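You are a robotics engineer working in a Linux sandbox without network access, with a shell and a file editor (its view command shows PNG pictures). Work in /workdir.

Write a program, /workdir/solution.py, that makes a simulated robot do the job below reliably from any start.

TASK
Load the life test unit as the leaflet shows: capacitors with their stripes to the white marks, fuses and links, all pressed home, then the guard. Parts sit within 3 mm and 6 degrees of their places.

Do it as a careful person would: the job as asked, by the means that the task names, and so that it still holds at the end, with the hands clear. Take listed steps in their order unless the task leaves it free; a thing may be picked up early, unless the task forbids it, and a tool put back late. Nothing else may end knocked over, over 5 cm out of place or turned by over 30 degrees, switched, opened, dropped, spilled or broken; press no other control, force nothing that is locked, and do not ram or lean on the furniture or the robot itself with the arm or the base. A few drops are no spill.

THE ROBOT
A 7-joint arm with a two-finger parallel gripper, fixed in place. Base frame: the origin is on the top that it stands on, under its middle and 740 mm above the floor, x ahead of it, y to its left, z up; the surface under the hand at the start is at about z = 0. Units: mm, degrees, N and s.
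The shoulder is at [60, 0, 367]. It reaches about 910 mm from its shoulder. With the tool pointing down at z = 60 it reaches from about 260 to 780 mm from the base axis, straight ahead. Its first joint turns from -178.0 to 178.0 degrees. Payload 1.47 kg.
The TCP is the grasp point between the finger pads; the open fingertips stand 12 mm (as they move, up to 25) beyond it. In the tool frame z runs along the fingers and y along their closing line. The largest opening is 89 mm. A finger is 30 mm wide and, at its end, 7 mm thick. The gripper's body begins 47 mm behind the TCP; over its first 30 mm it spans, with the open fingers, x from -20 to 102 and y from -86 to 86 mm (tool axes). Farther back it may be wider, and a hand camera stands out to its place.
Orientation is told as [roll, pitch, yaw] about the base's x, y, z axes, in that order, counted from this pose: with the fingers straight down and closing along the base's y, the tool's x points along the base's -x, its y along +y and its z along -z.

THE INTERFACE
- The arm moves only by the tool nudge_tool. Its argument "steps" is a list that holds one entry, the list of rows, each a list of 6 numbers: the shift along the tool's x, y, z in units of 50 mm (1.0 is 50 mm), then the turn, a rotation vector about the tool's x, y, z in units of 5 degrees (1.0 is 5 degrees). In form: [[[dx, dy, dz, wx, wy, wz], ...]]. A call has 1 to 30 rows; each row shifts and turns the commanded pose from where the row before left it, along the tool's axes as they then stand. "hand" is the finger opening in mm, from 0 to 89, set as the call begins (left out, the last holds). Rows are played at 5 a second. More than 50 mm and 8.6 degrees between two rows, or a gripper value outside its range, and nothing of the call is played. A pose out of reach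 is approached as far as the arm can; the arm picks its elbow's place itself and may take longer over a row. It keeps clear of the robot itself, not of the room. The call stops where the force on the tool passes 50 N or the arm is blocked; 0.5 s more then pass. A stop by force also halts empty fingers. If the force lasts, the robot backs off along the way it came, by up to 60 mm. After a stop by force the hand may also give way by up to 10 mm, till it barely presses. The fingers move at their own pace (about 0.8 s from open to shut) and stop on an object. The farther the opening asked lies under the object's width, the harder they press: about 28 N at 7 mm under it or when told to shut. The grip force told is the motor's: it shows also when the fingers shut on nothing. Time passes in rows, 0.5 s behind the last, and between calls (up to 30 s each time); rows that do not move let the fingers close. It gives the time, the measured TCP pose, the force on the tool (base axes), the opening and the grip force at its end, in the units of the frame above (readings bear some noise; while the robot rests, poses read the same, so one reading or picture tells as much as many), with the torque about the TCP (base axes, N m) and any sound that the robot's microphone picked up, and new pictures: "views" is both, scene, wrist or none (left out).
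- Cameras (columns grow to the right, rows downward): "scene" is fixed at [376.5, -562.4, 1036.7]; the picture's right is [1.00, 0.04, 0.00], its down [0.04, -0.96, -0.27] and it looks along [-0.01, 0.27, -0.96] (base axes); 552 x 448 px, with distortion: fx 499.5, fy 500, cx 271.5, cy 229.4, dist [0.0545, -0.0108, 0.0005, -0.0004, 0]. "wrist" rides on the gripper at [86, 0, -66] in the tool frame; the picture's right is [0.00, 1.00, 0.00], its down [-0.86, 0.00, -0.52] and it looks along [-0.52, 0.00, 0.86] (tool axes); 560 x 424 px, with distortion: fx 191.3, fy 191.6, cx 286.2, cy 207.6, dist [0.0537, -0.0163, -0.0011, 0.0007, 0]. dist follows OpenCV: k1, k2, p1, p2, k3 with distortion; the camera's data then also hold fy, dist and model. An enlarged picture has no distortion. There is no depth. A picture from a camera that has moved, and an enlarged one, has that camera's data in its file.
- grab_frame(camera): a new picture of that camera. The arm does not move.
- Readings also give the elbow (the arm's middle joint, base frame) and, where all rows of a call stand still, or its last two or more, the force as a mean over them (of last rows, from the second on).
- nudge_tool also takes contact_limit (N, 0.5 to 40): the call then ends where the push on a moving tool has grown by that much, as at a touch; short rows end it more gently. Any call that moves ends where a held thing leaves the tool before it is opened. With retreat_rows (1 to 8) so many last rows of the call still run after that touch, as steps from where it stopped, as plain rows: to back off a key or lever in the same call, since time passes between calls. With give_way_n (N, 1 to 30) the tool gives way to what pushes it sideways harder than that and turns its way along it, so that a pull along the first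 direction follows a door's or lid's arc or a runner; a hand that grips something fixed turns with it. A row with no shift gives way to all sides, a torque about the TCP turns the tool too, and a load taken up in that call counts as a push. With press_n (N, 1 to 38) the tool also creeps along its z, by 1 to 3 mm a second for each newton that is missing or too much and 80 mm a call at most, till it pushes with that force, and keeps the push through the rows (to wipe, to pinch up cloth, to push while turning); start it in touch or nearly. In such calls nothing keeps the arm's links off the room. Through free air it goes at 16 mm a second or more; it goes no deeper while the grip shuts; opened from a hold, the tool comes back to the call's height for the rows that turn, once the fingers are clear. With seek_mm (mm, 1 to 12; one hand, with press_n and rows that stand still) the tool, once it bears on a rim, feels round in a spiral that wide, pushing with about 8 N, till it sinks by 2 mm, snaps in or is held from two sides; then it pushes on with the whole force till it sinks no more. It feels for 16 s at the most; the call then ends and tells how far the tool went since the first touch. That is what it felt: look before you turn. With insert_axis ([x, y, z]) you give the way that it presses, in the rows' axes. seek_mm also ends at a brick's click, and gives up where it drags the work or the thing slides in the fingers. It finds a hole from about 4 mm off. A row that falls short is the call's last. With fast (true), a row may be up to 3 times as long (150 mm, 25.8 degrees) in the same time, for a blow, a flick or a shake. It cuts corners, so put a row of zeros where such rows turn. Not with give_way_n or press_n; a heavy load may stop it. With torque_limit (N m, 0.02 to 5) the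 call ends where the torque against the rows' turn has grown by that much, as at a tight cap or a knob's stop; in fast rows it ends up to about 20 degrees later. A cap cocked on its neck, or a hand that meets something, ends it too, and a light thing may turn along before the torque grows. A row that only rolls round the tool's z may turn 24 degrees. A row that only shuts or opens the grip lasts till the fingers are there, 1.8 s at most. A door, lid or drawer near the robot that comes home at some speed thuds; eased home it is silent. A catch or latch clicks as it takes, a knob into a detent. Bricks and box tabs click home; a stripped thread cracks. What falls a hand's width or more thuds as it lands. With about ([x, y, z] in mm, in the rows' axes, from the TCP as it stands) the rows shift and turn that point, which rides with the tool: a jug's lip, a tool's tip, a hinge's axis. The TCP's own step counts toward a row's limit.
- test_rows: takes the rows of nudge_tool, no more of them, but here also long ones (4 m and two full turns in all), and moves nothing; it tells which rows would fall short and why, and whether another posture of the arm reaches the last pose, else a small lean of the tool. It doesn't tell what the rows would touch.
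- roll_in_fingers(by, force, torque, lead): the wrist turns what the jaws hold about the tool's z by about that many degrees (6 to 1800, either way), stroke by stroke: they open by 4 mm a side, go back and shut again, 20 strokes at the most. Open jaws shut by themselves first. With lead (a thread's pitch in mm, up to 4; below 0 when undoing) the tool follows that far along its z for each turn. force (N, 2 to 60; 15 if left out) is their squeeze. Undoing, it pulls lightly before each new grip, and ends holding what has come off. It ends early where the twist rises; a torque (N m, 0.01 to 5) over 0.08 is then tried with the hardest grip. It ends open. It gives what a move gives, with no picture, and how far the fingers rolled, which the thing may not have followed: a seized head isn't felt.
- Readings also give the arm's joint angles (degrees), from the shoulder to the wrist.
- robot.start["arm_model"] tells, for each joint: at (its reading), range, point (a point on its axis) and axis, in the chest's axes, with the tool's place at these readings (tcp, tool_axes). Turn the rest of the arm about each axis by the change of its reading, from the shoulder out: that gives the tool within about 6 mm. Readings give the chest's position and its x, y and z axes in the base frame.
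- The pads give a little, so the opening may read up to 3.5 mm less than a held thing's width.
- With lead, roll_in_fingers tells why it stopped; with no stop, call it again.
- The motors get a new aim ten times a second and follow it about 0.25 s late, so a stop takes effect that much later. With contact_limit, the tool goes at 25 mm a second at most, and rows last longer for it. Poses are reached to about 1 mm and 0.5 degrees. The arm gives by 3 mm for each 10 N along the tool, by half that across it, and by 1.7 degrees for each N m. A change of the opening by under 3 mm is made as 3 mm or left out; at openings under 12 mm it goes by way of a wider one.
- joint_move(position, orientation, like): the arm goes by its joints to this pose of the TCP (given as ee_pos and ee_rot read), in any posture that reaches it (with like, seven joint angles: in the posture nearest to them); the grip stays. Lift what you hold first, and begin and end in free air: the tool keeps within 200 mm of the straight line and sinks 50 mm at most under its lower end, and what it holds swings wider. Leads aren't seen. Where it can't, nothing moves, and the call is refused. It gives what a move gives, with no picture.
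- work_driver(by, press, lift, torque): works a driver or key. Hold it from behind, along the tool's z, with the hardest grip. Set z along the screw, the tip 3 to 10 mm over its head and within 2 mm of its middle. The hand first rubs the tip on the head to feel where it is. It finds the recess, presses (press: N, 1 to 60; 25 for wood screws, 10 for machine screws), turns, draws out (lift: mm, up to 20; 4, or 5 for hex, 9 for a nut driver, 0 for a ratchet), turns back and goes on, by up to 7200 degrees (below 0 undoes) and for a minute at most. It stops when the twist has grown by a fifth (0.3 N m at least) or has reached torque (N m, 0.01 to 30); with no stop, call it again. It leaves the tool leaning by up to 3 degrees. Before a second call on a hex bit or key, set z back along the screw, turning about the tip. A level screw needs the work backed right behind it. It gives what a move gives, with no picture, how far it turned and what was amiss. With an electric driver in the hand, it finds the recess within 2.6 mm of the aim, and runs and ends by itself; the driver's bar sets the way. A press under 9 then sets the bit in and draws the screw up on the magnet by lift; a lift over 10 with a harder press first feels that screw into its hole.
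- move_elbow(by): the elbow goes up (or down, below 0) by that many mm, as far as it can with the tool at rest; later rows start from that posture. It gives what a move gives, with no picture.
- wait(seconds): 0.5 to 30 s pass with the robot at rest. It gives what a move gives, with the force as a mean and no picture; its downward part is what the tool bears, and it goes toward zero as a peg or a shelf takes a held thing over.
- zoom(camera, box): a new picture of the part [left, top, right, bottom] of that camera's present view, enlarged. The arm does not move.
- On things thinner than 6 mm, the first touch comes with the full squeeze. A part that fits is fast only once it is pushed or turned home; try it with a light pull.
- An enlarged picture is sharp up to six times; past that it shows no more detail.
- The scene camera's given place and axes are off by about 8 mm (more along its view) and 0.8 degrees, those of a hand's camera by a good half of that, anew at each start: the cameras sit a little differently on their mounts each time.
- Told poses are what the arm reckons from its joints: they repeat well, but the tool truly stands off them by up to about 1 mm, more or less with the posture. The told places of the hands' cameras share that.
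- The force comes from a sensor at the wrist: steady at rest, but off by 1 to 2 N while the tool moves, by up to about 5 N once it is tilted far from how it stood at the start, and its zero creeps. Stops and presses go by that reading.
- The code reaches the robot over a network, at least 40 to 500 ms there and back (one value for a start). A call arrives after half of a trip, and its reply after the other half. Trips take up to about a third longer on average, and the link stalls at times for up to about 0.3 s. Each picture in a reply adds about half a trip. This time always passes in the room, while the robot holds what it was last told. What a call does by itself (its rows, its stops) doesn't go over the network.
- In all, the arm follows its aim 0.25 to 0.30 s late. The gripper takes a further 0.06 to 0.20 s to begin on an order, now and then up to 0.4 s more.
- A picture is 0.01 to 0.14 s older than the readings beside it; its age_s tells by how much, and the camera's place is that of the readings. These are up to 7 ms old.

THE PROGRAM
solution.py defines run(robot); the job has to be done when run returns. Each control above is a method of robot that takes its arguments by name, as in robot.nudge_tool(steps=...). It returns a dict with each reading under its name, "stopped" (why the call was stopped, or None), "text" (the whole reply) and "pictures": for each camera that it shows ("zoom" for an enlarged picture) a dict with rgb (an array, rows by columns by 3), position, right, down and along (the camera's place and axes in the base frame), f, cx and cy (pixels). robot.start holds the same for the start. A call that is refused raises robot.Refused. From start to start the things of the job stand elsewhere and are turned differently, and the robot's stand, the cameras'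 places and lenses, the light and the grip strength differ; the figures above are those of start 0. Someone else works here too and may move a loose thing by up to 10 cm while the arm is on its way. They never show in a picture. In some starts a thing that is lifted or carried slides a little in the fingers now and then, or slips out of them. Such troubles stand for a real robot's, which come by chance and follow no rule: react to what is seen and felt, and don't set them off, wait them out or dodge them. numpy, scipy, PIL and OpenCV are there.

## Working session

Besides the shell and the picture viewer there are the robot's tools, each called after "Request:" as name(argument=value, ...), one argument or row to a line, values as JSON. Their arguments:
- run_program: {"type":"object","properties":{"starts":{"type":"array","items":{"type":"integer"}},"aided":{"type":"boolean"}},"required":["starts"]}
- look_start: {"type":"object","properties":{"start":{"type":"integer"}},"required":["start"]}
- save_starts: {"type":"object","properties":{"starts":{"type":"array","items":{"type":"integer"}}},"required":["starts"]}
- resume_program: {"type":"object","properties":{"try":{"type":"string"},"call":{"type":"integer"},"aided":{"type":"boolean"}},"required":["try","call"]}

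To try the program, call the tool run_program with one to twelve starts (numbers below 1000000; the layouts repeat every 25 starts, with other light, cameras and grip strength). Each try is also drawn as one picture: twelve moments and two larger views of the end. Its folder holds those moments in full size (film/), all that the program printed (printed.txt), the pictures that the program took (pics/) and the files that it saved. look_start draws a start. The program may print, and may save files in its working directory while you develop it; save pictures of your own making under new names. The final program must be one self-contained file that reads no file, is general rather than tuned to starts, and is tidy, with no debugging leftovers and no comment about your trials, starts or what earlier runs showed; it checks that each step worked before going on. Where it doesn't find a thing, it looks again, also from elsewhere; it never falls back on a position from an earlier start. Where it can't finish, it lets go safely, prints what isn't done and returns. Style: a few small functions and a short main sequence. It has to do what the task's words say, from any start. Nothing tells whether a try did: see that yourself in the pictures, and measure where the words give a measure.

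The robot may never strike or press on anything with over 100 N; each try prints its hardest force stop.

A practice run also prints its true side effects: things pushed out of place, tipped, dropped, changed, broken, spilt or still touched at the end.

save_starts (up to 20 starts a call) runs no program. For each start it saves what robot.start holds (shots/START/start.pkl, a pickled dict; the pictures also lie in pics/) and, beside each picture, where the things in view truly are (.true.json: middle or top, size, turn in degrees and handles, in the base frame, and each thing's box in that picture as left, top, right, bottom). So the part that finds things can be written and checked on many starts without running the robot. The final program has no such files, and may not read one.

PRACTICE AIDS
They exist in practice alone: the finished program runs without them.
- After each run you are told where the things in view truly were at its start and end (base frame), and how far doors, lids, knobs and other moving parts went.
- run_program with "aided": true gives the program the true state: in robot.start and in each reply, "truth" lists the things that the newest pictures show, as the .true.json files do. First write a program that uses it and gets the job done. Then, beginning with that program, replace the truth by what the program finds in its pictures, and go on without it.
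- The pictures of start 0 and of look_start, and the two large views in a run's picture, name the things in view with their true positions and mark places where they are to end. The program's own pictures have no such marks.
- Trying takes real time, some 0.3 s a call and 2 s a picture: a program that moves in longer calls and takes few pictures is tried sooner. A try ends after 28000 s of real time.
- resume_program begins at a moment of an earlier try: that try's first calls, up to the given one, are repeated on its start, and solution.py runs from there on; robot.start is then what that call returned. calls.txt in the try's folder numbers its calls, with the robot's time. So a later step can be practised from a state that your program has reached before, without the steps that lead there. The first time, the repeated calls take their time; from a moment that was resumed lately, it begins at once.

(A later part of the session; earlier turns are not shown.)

```bash
cd /workdir; cat src/d_camera.py src/e_bench.py
```

```text
# ---------------------------------------------------------------- cameras

class View:
    """A picture with its camera; `mount` corrects the told place and `gains` the colour cast."""

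    def __init__(self, picture, mount=np.eye(4), gains=1.0):
        axes = np.c_[picture["right"], picture["down"], picture["along"]]
        self.told = pose(Rotation.from_matrix(axes).as_matrix(), picture["position"])
        self.pose = self.told @ mount
        self.rgb = (picture["rgb"] * np.float32(gains)).astype(np.float32)
        self.f, self.centre = picture["f"], np.array([picture["cx"], picture["cy"]])
        self.bend = picture.get("dist", (0.0, 0.0))[:2]
        self.size = np.array(self.rgb.shape[1::-1])

    def depth(self, points):
        return (points - self.pose[:3, 3]) @ self.pose[:3, 2]

    def project(self, points):
        q = (np.asarray(points, float) - self.pose[:3, 3]) @ self.pose[:3, :3]
        u = q[..., :2] / np.maximum(q[..., 2:], 1.0)
        r2 = np.minimum((u * u).sum(-1, keepdims=True), 3.0)
        return u * (1 + self.bend[0] * r2 + self.bend[1] * r2 * r2) * self.f + self.centre

    def at_height(self, pixel, z):
        ray = self.pose[:3, :3] @ np.append((pixel - self.centre) / self.f, 1)
        return self.pose[:3, 3] + ray * (z - self.pose[2, 3]) / ray[2]

    def shows(self, pixels, border=0):
        return ((pixels >= border) & (pixels <= self.size - 1 - border)).all(-1)

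    def plan(self, frame, half, scale, image=None):
        """The picture laid out flat on the frame's x-y plane, with columns along x and rows along y."""
        x, y = (np.arange(-round(h * scale), round(h * scale) + 1) / scale for h in half)
        points = frame[:3, 3] + x[None, :, None] * frame[:3, 0] + y[:, None, None] * frame[:3, 1]
        return sample(self.rgb if image is None else image, self.project(points))


def sample(image, pixels):
    """The image's values at these pixels; zero outside it."""
    count = pixels.size // 2
    places = np.zeros((count // 1000 + 1, 1000, 2), np.float32)
    places.reshape(-1, 2)[:count] = np.clip(pixels.reshape(-1, 2), -9, 9999)
    values = cv2.remap(image, places, None, cv2.INTER_LINEAR)
    return values.reshape((-1,) + image.shape[2:])[:count].reshape(pixels.shape[:-1] + image.shape[2:])


def blur(image, sigma):
    return cv2.GaussianBlur(np.asarray(image, np.float32), (0, 0), float(sigma))


def tints(rgb):
    """Redness and blueness against green, free of the brightness, and the brightness itself."""
    logs = np.log(rgb + 8)
    return logs[..., 0] - logs[..., 1], logs[..., 2] - logs[..., 1], rgb.max(-1)


def shade(rgb, name):
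    """How much each pixel, from 0 to 1, has the colour of this material."""
    red, blue, light = tints(rgb)
    rules = {"pcb": lambda: ramp(red, -0.15, -0.35) * ramp(blue, 0.0, -0.12),
             "wood": lambda: ramp(red - blue, 0.2, 0.35) * ramp(red, 0.45, 0.3) * ramp(blue, -0.9, -0.7) * ramp(red, -0.1, 0),
             "table": lambda: ramp(blue - red, 0.25, 0.5) * ramp(blue, 0.05, 0.2),
             "white": lambda: ramp(np.abs(red - blue), 0.3, 0.15) * ramp(np.abs(red), 0.25, 0.12) * ramp(light, 70, 110),
             "metal": lambda: ramp(np.abs(red - blue), 0.3, 0.12) * ramp(np.abs(red), 0.25, 0.12),
             "gold": lambda: ramp(blue, -0.35, -0.5) * ramp(red, 0.45, 0.33),
             "blue": lambda: (ramp(blue - red, 0, 0.3) * ramp(blue, 0, 0.12) + ramp(blue - red, 0.7, 1.2)) / 2,
             "brown": lambda: ramp(red, 0.19, 0.27) * ramp(red, 0.75, 0.6) * ramp(blue, -0.6, -0.45) * ramp(light, 220, 170),
             "yellow": lambda: ramp(blue, -0.36, -0.55) * ramp(red, 0.38, 0.28),
             "orange": lambda: ramp(red, 0.24, 0.36) * ramp(red, 0.9, 0.75) * ramp(light / 500 - blue, 0.62, 0.76),
             "red": lambda: ramp(red, 0.25, 0.6) * ramp(blue + 0.45 * red, -0.05, 0.1)}
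    return rules[name]() * ramp(light, 15, 30)


class Eye:
    """Takes pictures and knows where the hand must stand for them."""

    def __init__(self, hand):
        self.hand, self.mount, self.gains = hand, np.eye(4), 1.0
        self.lens = View(hand.robot.start["pictures"]["wrist"])
        self.on_tool = inverse(hand.pose) @ self.lens.told

    def scene(self):
        return View(self.hand.call("grab_frame", camera="scene")["pictures"]["scene"])

    def snap(self, point, span):
        """An enlarged wrist picture that shows about `span` mm round the point."""
        self.lens.pose = self.hand.pose @ self.on_tool @ self.mount
        height = np.clip(span * self.lens.f / max(self.lens.depth(point), 30), self.lens.size[1] / 6, self.lens.size[1] / 1.25)
        half = self.lens.size / self.lens.size[1] * height / 2
        middle = np.clip(self.lens.project(point), half, self.lens.size - half)
        box = np.r_[middle - half, middle + half].tolist()
        return View(self.hand.call("zoom", camera="wrist", box=box)["pictures"]["zoom"], self.mount, self.gains)

    def tool_at(self, view):
        """The tool's pose when the picture was taken."""
        return view.told @ inverse(self.on_tool)

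    def stations(self, point, sights, ranges, lifts=(8, 20)):
        """Tool poses that show the point along each line of sight, clear above the fingers, at any roll."""
        poses = []
        for sight in sights:
            side = np.cross(sight, [1, 0.01, 0])
            frame = pose(np.c_[side / norm(side), np.cross(sight, side) / norm(side), sight], point)
            for roll, far, lift in grid(np.arange(0, 360, 30), ranges, lifts):
                poses.append(frame @ shift(z=-far) @ turn("z", roll) @ turn("x", -lift) @ inverse(self.on_tool))
        return np.array(poses)

    def look(self, point, span, sights, ranges, solids, wish=None):
        """Picture the point from the handiest station that is clear and has a free line of sight."""
        hand, poses = self.hand, self.stations(point, sights, ranges)
        lenses = (poses @ self.on_tool)[:, :3, 3]
        lines = point + (lenses - point)[:, None] * np.linspace(0.2, 1, 17)[:, None]
        free = (gap_of(hand.spheres, poses, solids + STAND + CLUTTER) > 24) & (clearance(lines, np.zeros(17), solids + STAND) > 8)
        poses = poses[free]
        effort = apart(hand.pose, poses)[1] / 200 + (1 + poses[:, 2, 2]) * 2 + (0 if wish is None else wish(poses))
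        order = np.argsort(effort)
        for batch in np.array_split(order, len(order) // 60 + 1):
            if not len(batch):
                break
            postures, costs = hand.arm.postures(poses[batch], solids, hand.joints)
            for i in np.argsort(costs + effort[batch])[:min(3, np.isfinite(costs).sum())]:
                try:
                    hand.travel(poses[batch[i]], solids + CLUTTER, postures[i])
                except Setback:
                    continue
                hand.rest()
                return self.snap(point, span)
        raise Setback("no place to look from")


def sight(lean, bearing):
    """A line of sight that looks down, `lean` degrees off the vertical, towards the bearing."""
    return (turn("z", bearing) @ turn("y", -lean))[:3, :3] @ -UP


def sights_round(*leans, step=45):
    return [sight(lean, bearing) for lean in leans for bearing in (range(0, 360, step) if lean else [0])]


# ---------------------------------------------------------------- finding the unit, the board and the leaflet

def drawing(half, scale, shapes):
    """A template from (x, y, length, width, value) rectangles; a width of 0 makes a disc."""
    x, y = np.meshgrid(*(np.arange(-round(h * scale), round(h * scale) + 1) / scale for h in half))
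    image = np.zeros(x.shape, np.float32)
    for cx, cy, length, width, value in shapes:
        inset = (np.minimum(length / 2 - np.abs(x - cx), width / 2 - np.abs(y - cy)) if width
                 else length / 2 - np.hypot(x - cx, y - cy))
        image += (value - image) * np.clip(inset * scale + 0.5, 0, 1)
    return image


def peak(scores):
    """The best score and its place, in pixels from the middle."""
    row, column = np.unravel_index(scores.argmax(), scores.shape)
    place = np.array([column, row], float)
    if 0 < row < scores.shape[0] - 1 and 0 < column < scores.shape[1] - 1:
        for axis, (a, b, c) in enumerate([scores[row, column - 1:column + 2], scores[row - 1:row + 2, column]]):
            place[axis] += (a - c) / (2 * min(a - 2 * b + c, -1e-9))
    return scores.max(), place - (np.array(scores.shape[::-1]) - 1) / 2


def mosaic(views, images, frame, half, scale):
    """The mean of the views' images, laid out flat on the frame."""
    cover = sum(view.plan(frame, half, scale, np.ones(image.shape, np.float32)) for view, image in zip(views, images))
    return sum(view.plan(frame, half, scale, image) for view, image in zip(views, images)) / np.maximum(cover, 1)


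def search_plan(views, layers, half, scale, guess, radius, yaws):
    """Where on the bench the (material, height, shapes) layers fit best; returns a score up to 1 and the frame."""
    smooth = [blur(view.rgb, max(0.5, 0.4 * view.f / max(view.depth(guess[:3, 3]), 200) / scale)) for view in views]
    prepared = [([shade(rgb, name) for rgb in smooth], z, drawing(half, scale, shapes)) for name, z, shapes in layers]
    full = sum(np.maximum(template, 0).sum() for _, _, template in prepared)
    best = (-np.inf, guess)
    for yaw in yaws:
        frame = guess @ turn("z", yaw)
        scores = sum(cv2.matchTemplate(mosaic(views, masks, frame @ shift(z=z), np.add(half, radius), scale),
                                       template, cv2.TM_CCORR) for masks, z, template in prepared)
        score, place = peak(scores / full)
        if score > best[0]:
            best = (score, frame @ shift(*place / scale))
    return best


def search_unit(view, guess, radius, yaws=np.arange(0, 360, 6)):
    pcb = [(0, 0, 270, 240, -1), (0, 0, 228, 198, 1)] + [(s.x, s.y, 37, 18, -1) for s in SOCKETS[6:]]
    layers = [("pcb", PCB_TOP, pcb)] + [(s.kind.colour, s.z, [(s.x, s.y, 36, 17, 10)]) for s in SOCKETS[6:9]]
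    _, frame = search_plan([view], layers, (135, 120), 0.2, guess, radius, yaws)
    return search_plan([view], layers, (135, 120), 0.7, frame, 12, np.arange(-5, 5.1, 1))


def search_kit(views, guess, radius=220, yaws=np.arange(0, 360, 3)):
    outline = [(0, 0, 760, 380, -1), (0, 0, 700, 320, 1), (0, 0, 330, 320, 0.3), (243, 85, 200, 130, 0)]
    holders = [(x, y, d, 0, 6) for x, y, d in RINGS] + [(*slot, 6) for slot in SLOTS]
    layers = [("wood", BOARD_TOP, outline), ("table", 0, [(0, 0, 760, 380, 1), (0, 0, 700, 320, -1)]),
              ("white", 22, holders)]
    _, frame = search_plan(views, layers, (380, 190), 0.15, guess, radius, yaws)
    return search_plan(views, layers, (380, 190), 0.5, frame, 15, np.arange(-3, 3.1, 0.5))


Landmark = namedtuple("Landmark", "point half shapes")


def socket_landmarks(socket):
    kind, x, y, z = socket
    if kind.family == "capacitor":
        holes = [shape for dy in (-5, 5) for shape in [(0, dy, 4.4, 0, 1), (0, dy, 2.6, 0, -1)]]
        return [Landmark((x, y, z), (4, 9), holes),
                Landmark((x, y - kind.size[0] / 2 - 3.2, COLLAR_TOP), (8, 3.5), [(0, 0, 10.6, 3.2, 1)])]
    if kind.family == "fuse":
        return [Landmark((x, y, z - 1), (21, 12), [(0, 0, 36.6, 17.6, 1)])]
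    return [Landmark((x, y, z), (15, 5), [shape for dx in (-9.5, 9.5) for shape in [(dx, 0, 6.8, 0, 1), (dx, 0, 5, 0, 0)]])]


def holder_landmarks():
    return ([Landmark((x, y, RING_TOP), (11.5, 11.5), [(0, 0, d, 0, 1), (0, 0, 16, 0, 0)]) for x, y, d in RINGS]
            + [Landmark((x, y, SLOT_TOP), (16, b / 2 - 1), [(0, 0, a, b, 1), (0, 0, 26, b - 10, 0)]) for x, y, a, b in SLOTS])


def spot(view, frame, landmarks, radius, scale=5):
    """The landmarks that show within `radius` of their places, and their pixels."""
    points, pixels = [], []
    for point, half, shapes in landmarks:
        patch = frame @ shift(*point)
        if not view.shows(view.project(apply(patch, grid([-half[0], half[0]], [-half[1], half[1]], [0]))), 3).all():
            continue
        plan = view.plan(patch, np.add(half, radius), scale)
        grey = plan[..., 0] if half[0] > 20 else plan[..., 2] if half[0] > 11 else plan.mean(2)
        score, place = peak(cv2.matchTemplate(grey, blur(drawing(half, scale, shapes), 0.3 * scale), cv2.TM_CCOEFF_NORMED))
        if score > 0.62 and np.abs(place).max() < radius * scale - 1:
            points.append(point)
            pixels.append(view.project(apply(patch, [(*place / scale, 0)])[0]))
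    return np.reshape(points, (-1, 3)), np.reshape(pixels, (-1, 2))


def align(views, frame, landmarks, radii, least=4):
    """Move a frame on the bench till its landmarks fall on what the views show."""
    for radius in radii:
        found = [(view, *spot(view, frame, landmarks, radius)) for view in views]
        points = np.concatenate([p for _, p, _ in found])
        if len(points) < least:
            raise Setback("too few landmarks are in sight")
        seen = np.array([view.at_height(u, p[2]) for view, ps, us in found for p, u in zip(ps, us)])
        fit = least_squares(lambda v: np.r_[(apply(frame @ flat(*v), points) - seen)[:, :2].ravel(), 0.2 * v[2]],
                            np.zeros(3), loss="soft_l1", f_scale=0.3)
        frame = frame @ flat(*fit.x)
    if (norm(fit.fun[:-1].reshape(-1, 2)) < 1.2).sum() < least:
        raise Setback("the landmarks do not agree")
    return frame


def calibrate(views, unit):
    """From several views of the unit: the wrist camera's true seat on the hand, and the unit's frame."""
    landmarks = [mark for socket in SOCKETS for mark in socket_landmarks(socket)]
    frames = [search_unit(view, unit, 40, np.arange(-6, 7, 3))[1] for view in views]
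    state = np.zeros(12)

    def unpack(v):
        return twist(v[:6]), unit @ twist(v[6:])

    def errors(v):
        mount, frame = unpack(v)
        rows = [v * [0.08, 0.08, 0.08, 0.4, 0.4, 0.4, 0, 0, 1, 1, 1, 0]]
        for view, (points, pixels) in zip(views, found):
            view.pose = view.told @ mount
            rows.append((view.project(apply(frame, points)) - pixels).ravel())
        return np.concatenate(rows)

    for radius in (4, 2.5, 1.5):
        found = [spot(view, frame, landmarks, radius) for view, frame in zip(views, frames)]
        state = least_squares(errors, state, loss="soft_l1", f_scale=0.5).x
        misfit = np.abs(errors(state)[12:])
        frames = [unpack(state)[1]] * len(views)
    if sum(len(points) >= 6 for points, _ in found) < 3 or np.median(misfit) > 0.8:
        raise Setback("the wrist camera could not be calibrated on the unit")
    marks = apply(frames[0], [socket_landmarks(socket)[1].point for socket in SOCKETS[:6]])
    white = np.concatenate([sample(view.rgb, view.project(marks)) for view in views])
    white = white[white.min(1) > 60]
    return *unpack(state), np.median(white[:, 1:2] / white, 0)


def search_leaflet(views, kit):
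    """The leaflet stands behind the board; its pale sheet is matched in its own leaning plane."""
    width, height = LEAFLET_SIZE
    masks = [2 * shade(blur(view.rgb, 1.5), "white") - shade(view.rgb, "table") for view in views]
    rim = np.linspace(-1, 1, 15)
    edge = np.array([(width / 2 * s, 0, 0, 0, 0, 1) for s in np.r_[rim, rim]]
                    + [(width / 2 * side, 0, height * 0.3 * (1 + s), -side, 0, 0) for s in rim for side in (-1, 1)])

    def scores(states, band):
        sheets = kit @ flat(*states.T) @ turn("x", -LEAFLET_LEAN)
        inner, outer = (apply(sheets, edge[:, :3] + sign * band * edge[:, 3:]) for sign in (1, -1))
        total = 0
        for view, mask in zip(views, masks):
            a, b = view.project(inner), view.project(outer)
            total = total + ((sample(mask, a) - sample(mask, b)) * (view.shows(a) & view.shows(b))).mean(1)
        return total / len(views)

    states = grid(np.arange(-260, 261, 14), np.arange(170, 361, 7), np.arange(-24, 25, 3))
    for band, spread in ((9, 0), (6, 4), (4, 2), (3, 1)):
        states = states + RANDOM.normal(size=states.shape) * [1.5, 1, 0.3] * spread
        score = scores(states, band)
        states = np.repeat(states[np.argsort(-score)[:15]], 40, 0)
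    return score.max(), kit @ flat(*states[0])


def silhouettes(view, solids, margin=0.0):
    """An image that is 1 where these solids stand in the view."""
    image = np.zeros(view.rgb.shape[:2], np.float32)
    for solid in solids:
        corners = np.vstack([circle(1, z) for z in (-1, 1)]) if solid.round else grid(*[np.linspace(-1, 1, 7)] * 3)
        points = apply(solid.pose, corners * (solid.half + margin))
        points = points[view.depth(points) > 30]
        if len(points) > 3:
            cv2.fillConvexPoly(image, cv2.convexHull(view.project(points).round().astype(np.int32)), 1.0)
    return image


def part_mask(view, kind, kit):
    """The pixels of this kind's colour; off the board a blue one has to be bluer than the table, and not in shade."""
    smooth = blur(view.rgb, 0.8)
    mask = shade(smooth, kind.colour)
    if kind is not BLUE:
        return mask
    board, (red, blue, light) = silhouettes(view, kit_solids(kit)[:1], -2), tints(smooth)
    table = (mask > 0.4) * (1 - board)
    usual_tint, usual_light = (blur(image * table, 25) / (blur(table, 25) + 1e-3) for image in (blue - red, light))
    return np.where(board > 0, ramp(mask, 0.2, 0.6), ramp(blue - red - usual_tint, 0.08, 0.3) * ramp(light - usual_light, -60, -30))


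def spot_parts(views, kind, kit, height, others):
    """Places near the board that look like a part of this kind, best first; `others` are left out."""
    frame, half, scale = kit @ shift(0, 40, height), (520, 300), 0.5
    size = {"capacitor": kind.size[0] + 2, "guard": 26}.get(kind.family, 22)
    core, rim = drawing((40, 40), scale, [(0, 0, size, 0, 1)]), drawing((40, 40), scale, [(0, 0, 78, 0, 1), (0, 0, 56, 0, 0)])
    total = cover = best = 0
    for view in views:
        shown = 1 - silhouettes(view, others, 1.5)
        mask, seen = (view.plan(frame, half, scale, image) for image in (part_mask(view, kind, kit) * shown, shown))
        inner, outer, known, round_known = (cv2.filter2D(image, -1, kernel / kernel.sum(), borderType=cv2.BORDER_CONSTANT)
                                            for image in (mask, seen) for kernel in (core, rim))
        score = inner - outer / np.maximum(round_known, 0.3) * known
        if kind is LINK:
            gold = blur(view.plan(frame, half, scale, shade(view.rgb, "gold") * shown), 2)
            score *= 0.6 + 0.6 * ramp(cv2.dilate(gold, np.ones((21, 21))), 0.02, 0.12)
        total, cover, best = total + score, cover + known, np.maximum(best, score)
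    scores = blur((total / np.maximum(cover, 1) + best) / 2, 1)
    rows, columns = np.nonzero((scores == cv2.dilate(scores, np.ones((13, 13)))) & (scores > 0.08))
    places = apply(frame, np.c_[columns / scale - half[0], rows / scale - half[1], 0 * rows])
    scores = scores[rows, columns] * (1 - 0.6 * ramp(distance(kit_solids(kit)[0], places * [1, 1, 0]), 30, 60))
    return places[np.argsort(-scores)]
```

```bash
cd /workdir; cat src/f_fit.py src/g_plan.py
```

```text
# ---------------------------------------------------------------- fitting a part's pose to pictures

# Rows of skin: point, normal times area, material. Rows of edges: point, length along it, the two normals.
Shape = namedtuple("Shape", "skin edges")
BODY, STRIPE, LID, PIN = range(4)


def edge_rows(a, b, first, second):
    count = int(norm(b - a) / 3.5) + 1
    return [np.r_[a + (b - a) * (i + 0.5) / count, (b - a) / count, first, second] for i in range(count)]


def convex_piece(corners, spacing):
    """Points spread over the hull of these corners, and the hull's edges."""
    hull = ConvexHull(corners)
    normals, (a, b, c) = hull.equations[:, :3], np.swapaxes(corners[hull.simplices], 0, 1)
    count = int(hull.area / spacing ** 2)
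    face = np.searchsorted(np.cumsum(norm(np.cross(b - a, c - a)) / 2), (np.arange(count) + 0.5) * hull.area / count)
    u, v = np.sort(np.arange(1, count + 1)[:, None] * [0.7548777, 0.5698403] % 1, 1).T[..., None]
    skin = np.c_[a[face] * u + b[face] * (v - u) + c[face] * (1 - v), normals[face] * hull.area / count]
    edges = []
    for i, (triangle, neighbours) in enumerate(zip(hull.simplices, hull.neighbors)):
        for k, j in enumerate(neighbours):
            start, end = corners[np.delete(triangle, k)]
            if i < j and normals[i] @ normals[j] < 0.9999 and norm(end - start) > 1.9:
                edges += edge_rows(start, end, normals[i], normals[j])
    return skin, np.array(edges).reshape(-1, 12)


def capacitor_markings(radius, top):
    """The borders of the stripe, of the bare lid and of the white tab on it."""
    rows = []
    for a, b in zip(circle(radius + 0.1, 1.5 - top, [-21, 21]), circle(radius + 0.1, top - 1.5, [-21, 21])):
        rows += edge_rows(a, b, a * [1, 1, 0] / radius, np.zeros(3))
    lid = circle(0.74 * radius, top + 0.1, np.arange(30, 331, 15))
    tab = np.array([(-4, 5.5 - radius), (-4, 1 - radius), (4, 1 - radius), (4, 5.5 - radius), (-4, 5.5 - radius)])
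    for path in (lid, np.c_[tab, np.full(5, top + 0.4)]):
        for a, b in zip(path, path[1:]):
            rows += edge_rows(a, b, UP, np.zeros(3))
    return np.array(rows)


@cache
def shape_of(kind):
    half, bevel, signs = np.array(kind.size) / 2, kind.bevel, grid([-1, 1], [-1, 1], [-1, 1])
    low, tip = -half[2], -half[2] - kind.pin_length
    if kind.family == "capacitor":
        corners = [circle(half[0] - a, side * (half[2] - b)) for a, b in ((0, bevel), (bevel, 0)) for side in (-1, 1)]
        pins = [np.vstack([circle(0.9, z, np.arange(0, 360, 60)) for z in (low, tip)]) + [0, y, 0] for y in (-5, 5)]
    else:
        spokes = grid([0, 1], [0, 1], [0, 1])[1:]
        corners = [sign * (half - bevel + bevel * spokes / norm(spokes)[:, None]) for sign in signs]
        pins = {"fuse": [grid([x - 4.1, x + 4.1], [-0.5, 0.5], [low, tip]) for x in (-8, 8)], "guard": [],
                "link": [np.vstack([circle(2, z, np.arange(0, 360, 45)) for z in (low, tip + 1)]) + [x, 0, 0]
                         for x in (-9.5, 9.5)]}[kind.family]
    pieces = [convex_piece(np.vstack(corners), np.sqrt(half[0] * half[2]) / 4)] + [convex_piece(pin, 3.2) for pin in pins]
    skin, edges = (np.vstack(rows) for rows in zip(*pieces))
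    x, y, z = skin[:, :3].T
    material = np.where(z < low - 0.01, PIN, BODY)
    if kind.family == "capacitor":
        material[(z > half[2] - 0.01) & (np.hypot(x, y) < 0.74 * half[0])] = LID
        material[(y < 5 - half[0]) & (np.abs(x) < 0.34 * half[0]) & (z > low + bevel)] = STRIPE
        edges = np.vstack([edges, capacitor_markings(half[0], half[2])])
    return Shape(np.c_[skin, material], edges)


def unhidden(kind, points, eyes):
    """False for those points of the pins that lie behind the body."""
    half = np.array(kind.size) / 2
    under, above = -half[2] - points[:, 2], eyes[:, 2] - points[:, 2]
    crossing = points[:, :2] + (eyes - points)[:, :2] * (under / np.maximum(above, 1e-6))[:, None]
    inside = norm(crossing) < half[0] if kind.family == "capacitor" else (np.abs(crossing) < half[:2]).all(1)
    return (under < 0.01) | ~inside


def carry(poses, points):
    """Carry each point by a pose of its own."""
    return np.einsum("nij,nj->ni", poses[:, :3, :3], points) + poses[:, :3, 3]


class Evidence:
    """What one view tells about a part of this kind: its colours and its edges."""

    def __init__(self, view, kind, place):
        self.view, self.kind, self.shape = copy(view), kind, shape_of(kind)
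        self.scale = view.f / view.depth(place)
        smooth = blur(view.rgb, max(0.7, 0.2 * self.scale))
        red, blue, light = tints(smooth)
        self.body, white = shade(smooth, kind.colour), shade(smooth, "white")
        pin = shade(smooth, "gold" if kind is LINK else "metal")
        self.materials = np.dstack([2 * self.body - 1, 1.5 * white - self.body - 0.5, 0.3 - 1.3 * self.body,
                                    1.5 * pin - self.body - 0.3])
        if kind.family == "fuse":
            self.materials[..., BODY] = np.maximum(self.materials[..., BODY], ramp(light, 235, 248) - 1.05)
        self.tones = np.dstack([red, blue, 0.6 * np.log(light + 8)])
        dx, dy = (cv2.Sobel(self.tones, -1, *order, scale=self.scale / 8) for order in ((1, 0), (0, 1)))
        xx, xy, yy = (dx * dx).sum(2), (dx * dy).sum(2), (dy * dy).sum(2)
        grain = np.dstack([xx - yy, 2 * xy]) / (xx + yy + 0.02)[..., None]
        self.grains = {width: blur(grain, width * self.scale) * np.hypot(1, 1.6 * width) for width in (1.2, 0.4)}

    def outline(self, poses):
        """The edges that show for each pose: its index, the points, their pixels and the edges' run in pixels."""
        edges, eyes = self.shape.edges, apply(inverse(poses), [self.view.pose[:3, 3]])[:, 0]
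        first, second = (eyes @ n.T > (edges[:, :3] * n).sum(1) for n in (edges[:, 6:9], edges[:, 9:]))
        which, row = np.nonzero(first != second)
        keep = unhidden(self.kind, edges[row, :3], eyes[which])
        which, edges = which[keep], edges[row[keep]]
        pixels = self.view.project(carry(poses[which], edges[:, :3]))
        return which, edges[:, :3], pixels, self.view.project(carry(poses[which], edges[:, :3] + edges[:, 3:6])) - pixels

    def score(self, poses, width):
        skin, eyes = self.shape.skin, apply(inverse(poses), [self.view.pose[:3, 3]])[:, 0]
        areas = (eyes @ skin[:, 3:6].T - (skin[:, :3] * skin[:, 3:6]).sum(1)) / norm(eyes)[:, None]
        which, row = np.nonzero(areas > 0)
        values = sample(self.materials, self.view.project(carry(poses[which], skin[row, :3])))
        values = values[np.arange(len(row)), skin[row, 6].astype(int)] * unhidden(self.kind, skin[row, :3], eyes[which])
        facing = areas[which, row] / norm(skin[:, 3:6])[row]
        region = np.bincount(which, values * areas[which, row] * np.where(values < 0, ramp(facing, 0, 0.45), 1), len(poses))
        which, _, pixels, run = self.outline(poses)
        double = np.c_[run[:, 1] ** 2 - run[:, 0] ** 2, -2 * run[:, 0] * run[:, 1]] / (norm(run) + 1e-6)[:, None]
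        along = (sample(self.grains[width], pixels) * double).sum(1) / self.scale
        return region + 4 * np.bincount(which, along - 0.25 * norm(run) / self.scale, len(poses))

    def misses(self, T, reach):
        """For each edge point its place, image normal, the way (mm) to the edge found within reach, and weights."""
        _, points, pixels, run = self.outline(T[None])
        normals = run[:, ::-1] * [1, -1] / (norm(run) + 1e-6)[:, None]
        steps = np.arange(-reach - 0.2, reach + 0.21, 0.1)
        lines = pixels[:, None] + normals[:, None] * steps[:, None] * self.scale
        tones = sum(sample(self.tones, lines + run[:, None] * s) for s in (-0.25, 0, 0.25)) / 3
        slope = norm(tones[:, 4:] - tones[:, :-4]) / 0.4
        crest = np.c_[np.zeros(len(slope), bool), (slope[:, 1:-1] >= slope[:, :-2]) & (slope[:, 1:-1] > slope[:, 2:])]
        best = (np.sqrt(slope[:, :-1]) * crest * np.exp(-0.5 * (steps[2:-3] / reach) ** 2)).argmax(1)
        a, b, c = (slope[np.arange(len(best)), np.maximum(best + k, 0)] for k in (-1, 0, 1))
        way = steps[2 + best] + 0.05 * (a - c) / np.minimum(a - 2 * b + c, -1e-6)
        lengths = norm(run) / self.scale * self.view.shows(pixels, 3)
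        return points, normals, way, lengths, ramp(b, 0.04, 0.15) * (best > 0)


def climb(score, poses, spreads, width, brood=14):
    """Improve each pose by random steps of shrinking size; returns the poses and scores, best first."""
    for spread in spreads:
        steps = RANDOM.normal(size=(len(poses), brood, 6)) * spread * np.array([1, 1, 1, 4, 4, 4])
        steps[:, 0] = 0
        steps[:, 1::2] *= 0.4
        young = poses[:, None] @ twist(steps)
        scores = score(young.reshape(-1, 4, 4), width).reshape(len(poses), brood)
        poses = young[np.arange(len(poses)), scores.argmax(1)]
    return poses[np.argsort(-scores.max(1))], np.sort(scores.max(1))[::-1]


def likenesses(kind):
    """The turns that leave a part's body looking nearly the same."""
    if kind.family == "capacitor":
        return (turn("y", [0, 180])[:, None] @ turn("z", np.arange(0, 360, 15))).reshape(-1, 4, 4)
    return turn("y", [0, 90, 180, 270])


def polish(evidences, T, prior=None):
    """Draw the pose onto the edges; also tells for each view the share of the outline that has an edge under it.

    Views may slide a little against each other, as the arm's told poses are not exact.
    `prior` maps poses to further residuals, each scaled so that 1 counts like an edge point 1 mm off.
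    """
    probes, count = twist(np.vstack([np.zeros(6), 0.01 * np.eye(6)])), len(evidences)
    slides = np.zeros(2 * count)
    for reach in (1.8, 1.6, 1.2, 0.8, 0.8, 0.6, 0.6):
        rows, support = [], []
        for evidence, own in zip(evidences, np.eye(count)):
            points, normals, way, lengths, strength = evidence.misses(T, reach)
            moved = (evidence.view.project(apply(T @ probes, points)) * normals).sum(2) / evidence.scale
            weights = np.sqrt(lengths / 3 * strength / (1 + (way / reach * 3) ** 2))
            rows.append(np.c_[100 * (moved[1:] - moved[0]).T, np.kron(own, normals), way] * weights[:, None])
            support.append((lengths * strength * (np.abs(way) < 0.4)).sum() / max(lengths.sum(), 60))
        if prior:
            extra = prior(T @ probes)
            rows.append(np.c_[100 * (extra[1:] - extra[0]).T, np.zeros((len(extra[0]), 2 * count)), -extra[0]])
        stiffness = np.r_[[0.1] * 3, [0.03] * 3, [0.8 if count > 1 else 100] * 2 * count]
        rows = np.vstack(rows + [np.c_[np.diag(stiffness), -stiffness * np.r_[np.zeros(6), slides]]])
        step = np.linalg.lstsq(rows[:, :-1], rows[:, -1], rcond=None)[0]
        T, slides = T @ twist(step[:6]), slides + step[6:]
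        for evidence, slide in zip(evidences, step[6:].reshape(-1, 2)):
            evidence.view.centre = evidence.view.centre + slide * evidence.scale
    return T, np.array(support)


Fit = namedtuple("Fit", "pose support colour margin")


def colour_share(evidence, T):
    """How much of the body that faces the camera has the part's colour."""
    skin = evidence.shape.skin
    eye = apply(inverse(T), [evidence.view.pose[:3, 3]])
    areas = np.maximum(((eye - skin[:, :3]) * skin[:, 3:6]).sum(1), 0) * (skin[:, 6] == BODY)
    return np.average(sample(evidence.body, evidence.view.project(apply(T, skin[:, :3]))), weights=areas)


def fit_part(views, kind, place, radius):
    """A part in any attitude, or the upright guard, near this place; `margin` is the lead over the reversed pose."""
    evidences = [Evidence(view, kind, place) for view in views]

    def score(poses, width):
        return sum(evidence.score(poses, width) for evidence in evidences) - 1e4 * (kind is GUARD) * (1 - poses[:, 2, 2] ** 2)

    offsets = grid(*[np.arange(-radius, radius + 1, 2.0)] * 2, np.arange(-20, 21, 2.0))
    mass = sum(sample(blur(e.body, 7 * e.scale), e.view.project(place + offsets)) for e in evidences)
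    middle = place + offsets[(mass / len(views) - 0.15 * (norm(offsets) / radius) ** 2).argmax()]
    poses = pose(Rotation.random(1200, RANDOM).as_matrix(), middle + 2.5 * RANDOM.normal(size=(1200, 3)))
    poses, _ = climb(score, poses[np.argsort(-score(poses, 1.2))[:30]], np.geomspace(3.5, 1.2, 9), 1.2)
    for count, width, spreads in ((8, 1.2, np.geomspace(1.5, 0.5, 7)), (4, 0.4, np.geomspace(0.8, 0.25, 7))):
        twins = poses[:count, None] @ likenesses(kind)
        scores = score(twins.reshape(-1, 4, 4), width).reshape(count, 2, -1)
        twins = twins.reshape(count, 2, -1, 4, 4)[np.arange(count)[:, None], [0, 1], scores.argmax(2)]
        poses, scores = climb(score, twins.reshape(-1, 4, 4), spreads, width)
    reverse = scores[poses[:, :3, 2] @ poses[0, :3, 2] < 0.5]
    T, support = polish(evidences, poses[0])
    return Fit(T, support, np.array([colour_share(e, T) for e in evidences]), scores[0] - reverse.max(initial=-999))


def refit(view, kind, T, prior, spread):
    """Follow a known part in one view. It is taken to be about where it was, unless another pose fits clearly better.

    `prior(poses, trust)` gives residuals that hold what one view can't tell.
    """
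    evidence = Evidence(view, kind, T[:3, 3])

    def score(poses, width):
        return evidence.score(poses, width) - 25 * (prior(poses, 0.2) ** 2).sum(1)

    stayed, (support,) = polish([evidence], T, lambda poses: prior(poses, 1))
    if support < 0.85:
        poses, _ = climb(score, np.repeat(T[None], 12, 0), np.geomspace(spread, 0.6, 10), 1.2)
        poses, _ = climb(score, poses[:4], np.geomspace(0.6, 0.2, 5), 0.4)
        moved, (better,) = polish([evidence], poses[0], lambda poses: prior(poses, 0.2))
        if better > support + 0.1:
            stayed, support = moved, better
    return Fit(stayed, support, colour_share(evidence, stayed), 0)


# ---------------------------------------------------------------- choosing grips

Grips = namedtuple("Grips", "pose width cost firm")
Goals = namedtuple("Goals", "pose cost most_lean")
Move = namedtuple("Move", "grip width opening firm way_in goal way_out postures cost")
HOVER, LEAD_IN, PECKS = 45.0, 5.5, 40


@cache
def square_grips(kind):
    """Tool poses in the part's frame, with the width held and a cost that grows as the pads' hold shrinks."""
    width, depth, height = kind.size
    if kind.family == "capacitor":
        sides = [(turn("z", a), width, (2.5, height / 2 - 1), 0) for a in range(0, 360, 15)]
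    else:
        sides = ([(turn("z", a), depth, (width / 2 - 1, height / 2 - 1), 0) for a in (0, 180)]
                 + [(turn("z", a), width, (depth / 2 - 1, height / 2 - 1), 2 * (kind is GUARD)) for a in (90, 270)]
                 + [(shift(z=-kind.pin_length / 2) @ turn("x", a), height + kind.pin_length, (10, 1.5), 5) for a in (90, 270)])
    step = 15 if kind.family == "capacitor" else 7.5
    lean, aside, reach = grid(np.arange(0, 360, step), np.arange(-20, 21, 4), np.arange(-10, 15, step / 4)).T
    poses, widths, costs = [], [], []
    for side, held, patch, extra in sides:
        tools = turn("y", lean) @ pose(DOWN) @ shift(aside, 0, reach - fingertip(held))
        face = grid(np.linspace(-0.85, 0.85, 7) * patch[0], [0], np.linspace(-0.92, 0.92, 13) * patch[1])
        x, _, z = np.moveaxis(apply(inverse(tools), face), -1, 0)
        on = (np.abs(x) < 15) & (z < fingertip(held) - 0.5) & (z > -5)
        count = np.maximum(on.sum(1), 1)
        spread = np.sqrt(12 * sum((v * v * on).sum(1) / count - ((v * on).sum(1) / count) ** 2 for v in (x, z)) + 1e-6)
        good = (spread > 8) & (on.mean(1) > 0.17)
        if kind is GUARD:
            good &= gap_of(hand_spheres(held), side @ tools, part_solids(kind, np.eye(4))[1:]) > 2.5
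        poses.append(side @ tools[good])
        widths.append(np.full(good.sum(), held))
        costs.append((extra + 2 * (1 - on.mean(1)) ** 2 + 3 * ramp(spread, 17, 8) + np.abs(aside) / 25)[good])
    return Grips(*map(np.concatenate, (poses, widths, costs)), True)


def levelling(kind, T):
    """The turn about a leaning capacitor's axis that brings its x axis uppermost."""
    return np.degrees(np.arctan2(T[2, 1], T[2, 0])) if kind.family == "capacitor" and abs(T[2, 2]) < 0.98 else 0


def firm_grips(part):
    grips = square_grips(part.kind)
    return grips._replace(pose=turn("z", levelling(part.kind, part.pose)) @ grips.pose)


def pinches(part):
    """Grips on any two spots that face each other: good enough to carry the part, as it lies, out of a tight place."""
    shape = shape_of(part.kind)
    points = np.vstack([shape.skin[:, :3], shape.edges[:, :3]])
    on_pin = points[:, 2] < -part.kind.size[2] / 2 - 0.1
    yaw, lean, roll = grid(np.arange(0, 360, 10), np.arange(-45, 46, 15), [-15, 0, 15]).T
    tools = inverse(pose(part.pose[:3, :3])) @ turn("z", yaw) @ turn("y", lean) @ turn("x", roll) @ pose(DOWN)
    x, y, z = np.moveaxis(apply(inverse(tools), points).astype(np.float32), -1, 0)
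    poses, widths, costs = [], [], []
    for aside, reach in grid(np.arange(-28, 29, 4), np.arange(-11, 11, 2.5)):
        inset = np.minimum(15 - np.abs(x - aside), reach - z)
        outer, spots, good = [], [], True
        for side in (y, -y):
            outer.append(np.where(inset > -1, side, -99).max(1))
            near = np.exp(np.where(inset > 2, 2 * (side - outer[-1][:, None]), -60))
            good &= near.max(1) > 0.1
            spots.append(near @ np.c_[points, on_pin] / near.sum(1, keepdims=True))
        width, line = outer[0] + outer[1], (spots[0] - spots[1])[:, :3]
        skew = np.degrees(np.arccos(np.clip((line * tools[:, :3, 1]).sum(1) / (norm(line) + 1e-6), -1, 1)))
        good &= (skew < 27) & (width > 6)
        poses.append((tools @ shift(aside, (outer[0] - outer[1]) / 2, reach - fingertip(np.maximum(width, 0))))[good])
        widths.append(width[good].round())
        costs.append((3 + skew / 12 + norm((spots[0] + spots[1])[:, :3]) / 16 + 1.5 * (spots[0] + spots[1])[:, 3])[good])
    return Grips(*map(np.concatenate, (poses, widths, costs)), False)


def lean_of(tools):
    return np.degrees(np.arccos(np.clip(-tools[..., 2, 2], -1, 1)))


def strain(tools):
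    """A rough cost of tool poses for the arm, from the lean and from where the wrist must be."""
    wrist = apply(tools, [(0, 0, -260)])[..., 0, :] - [60, 0, 367]
    return ((lean_of(tools) / 55) ** 2 + 4 * ramp(norm(wrist), 560, 760)
            + 4 * ramp(norm(wrist[..., :2]), 300, 120) + 100 * (norm(wrist) > 800))


def hand_gaps(tools, widths, slack, solids, sweep=True):
    """The gap round the hand at each pose; its body has to keep 5 mm more than the fingers."""
    gaps = np.zeros(len(tools))
    for width in np.unique(widths):
        fingers = finger_spheres(width + slack, width if sweep else None)
        gaps[widths == width] = gap_of(np.vstack([fingers, PALM + [0, 0, 0, 5]]), tools[widths == width], solids)
    return gaps


def ways_back(tools, widths, slack, solids):
    """For each pose the better way to back off, upwards between the fingers or along the tool, and its gap."""
    along, across = -tools[:, :3, 2], tools[:, :3, 1]
    upwards = UP - across * across[:, 2:]
    ways = np.stack([upwards / norm(upwards)[:, None], along])
    gaps = np.array([np.min([hand_gaps(pose(p=way * far) @ tools, widths, slack, solids, False) - 0.05 * far
                             for far in (7, 16, 28, HOVER)], 0) for way in ways])
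    best = (gaps[1] > gaps[0] + 2) & (gaps[0] < 3)
    return ways[best.astype(int), np.arange(len(tools))], gaps[best.astype(int), np.arange(len(tools))]


def plan_move(hand, grips, start, goals, floor, solids, misses):
    """The best way found to take a part from its pose to one of the goals with one grip, or None.

    Grips like those that have missed before count as worse.
    """
    arm, joints, (goals, goal_costs, most_lean) = hand.arm, hand.joints, goals
    picks = start @ grips.pose
    tips, tilts = apply(grips.pose, grid([-16, 16], [0], [24.5])), np.unique(goals[:, 2].round(3), axis=0).T
    above_board = (tips @ tilts[:3] + tilts[3]).min(1) > floor[-1].pose[2, 3] + floor[-1].half[2] + 0.5
    upright = -grips.pose[:, :3, 2] @ tilts[:3] > np.cos(np.radians(most_lean + 0.5))
    usable = np.flatnonzero((above_board & upright).any(1) & (lean_of(picks) < 70) & (np.abs(picks[:, 2, 1]) < 0.6)
                            & ((tips @ start[2, :3]).min(1) + start[2, 3] > -1.5))
    usable = usable[hand_gaps(picks[usable], grips.width[usable], 5, floor) > 0.9]
    for slack in (10, 5):
        gaps = hand_gaps(picks[usable], grips.width[usable], slack, solids)
        free = usable[gaps > 0.5]
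        costs = grips.cost[free] + strain(picks[free]) + 2 * ramp(gaps[gaps > 0.5], 4, 0) + 2 * np.abs(picks[free, 2, 1])
        for miss in misses:
            far, angle = apart(miss, picks[free])
            costs += 2 * ramp(far / 15 + angle / 30, 1.5, 0)
        keep = np.argsort(costs + RANDOM.random(len(costs)))[:60000 // len(goals)]
        free, costs = free[keep], costs[keep]
        puts = goals[None] @ grips.pose[free, None]
        totals = costs[:, None] + goal_costs + strain(puts) + 100 * (lean_of(puts) > most_lean + 0.5)
        order = np.argsort((totals + RANDOM.random(totals.shape)).ravel())[:(totals < 100).sum()]
        for batch in np.array_split(order, len(order) // 400 + 1)[:12]:
            i, j = np.unravel_index(batch, totals.shape)
            gaps = hand_gaps(puts[i, j], grips.width[free[i]], 6, floor + solids)
            total = totals[i, j] + 2 * ramp(gaps, 4, 0)
            best = np.flatnonzero(gaps > 1)[:40]
            i, j, total = free[i[best]], j[best], total[best]
            if not len(best):
                continue
            ends = [picks[i], goals[j] @ grips.pose[i]]
            (way_in, gap_in), (way_out, gap_out) = (ways_back(tools, grips.width[i], room, floor + solids)
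                                                    for tools, room in zip(ends, (slack, 6)))
            postures = []
            for tools, way in zip(ends, (way_in, way_out)):
                q, cost = arm.postures(tools, floor + solids, joints)
                q, arrived = arm.solve(pose(p=way * HOVER) @ tools, q, 12)
                total = total + cost / 2 + np.where(arrived, 0, np.inf)
                postures.append(q)
            total[np.minimum(gap_in, gap_out) < 0] = np.inf
            k = total.argmin()
            if np.isfinite(total[k]):
                width = grips.width[i[k]]
                return Move(grips.pose[i[k]], width, width + slack, grips.firm, way_in[k], goals[j[k]], way_out[k],
                            [q[k] for q in postures], total[k] + (slack < 10))
    return None
```

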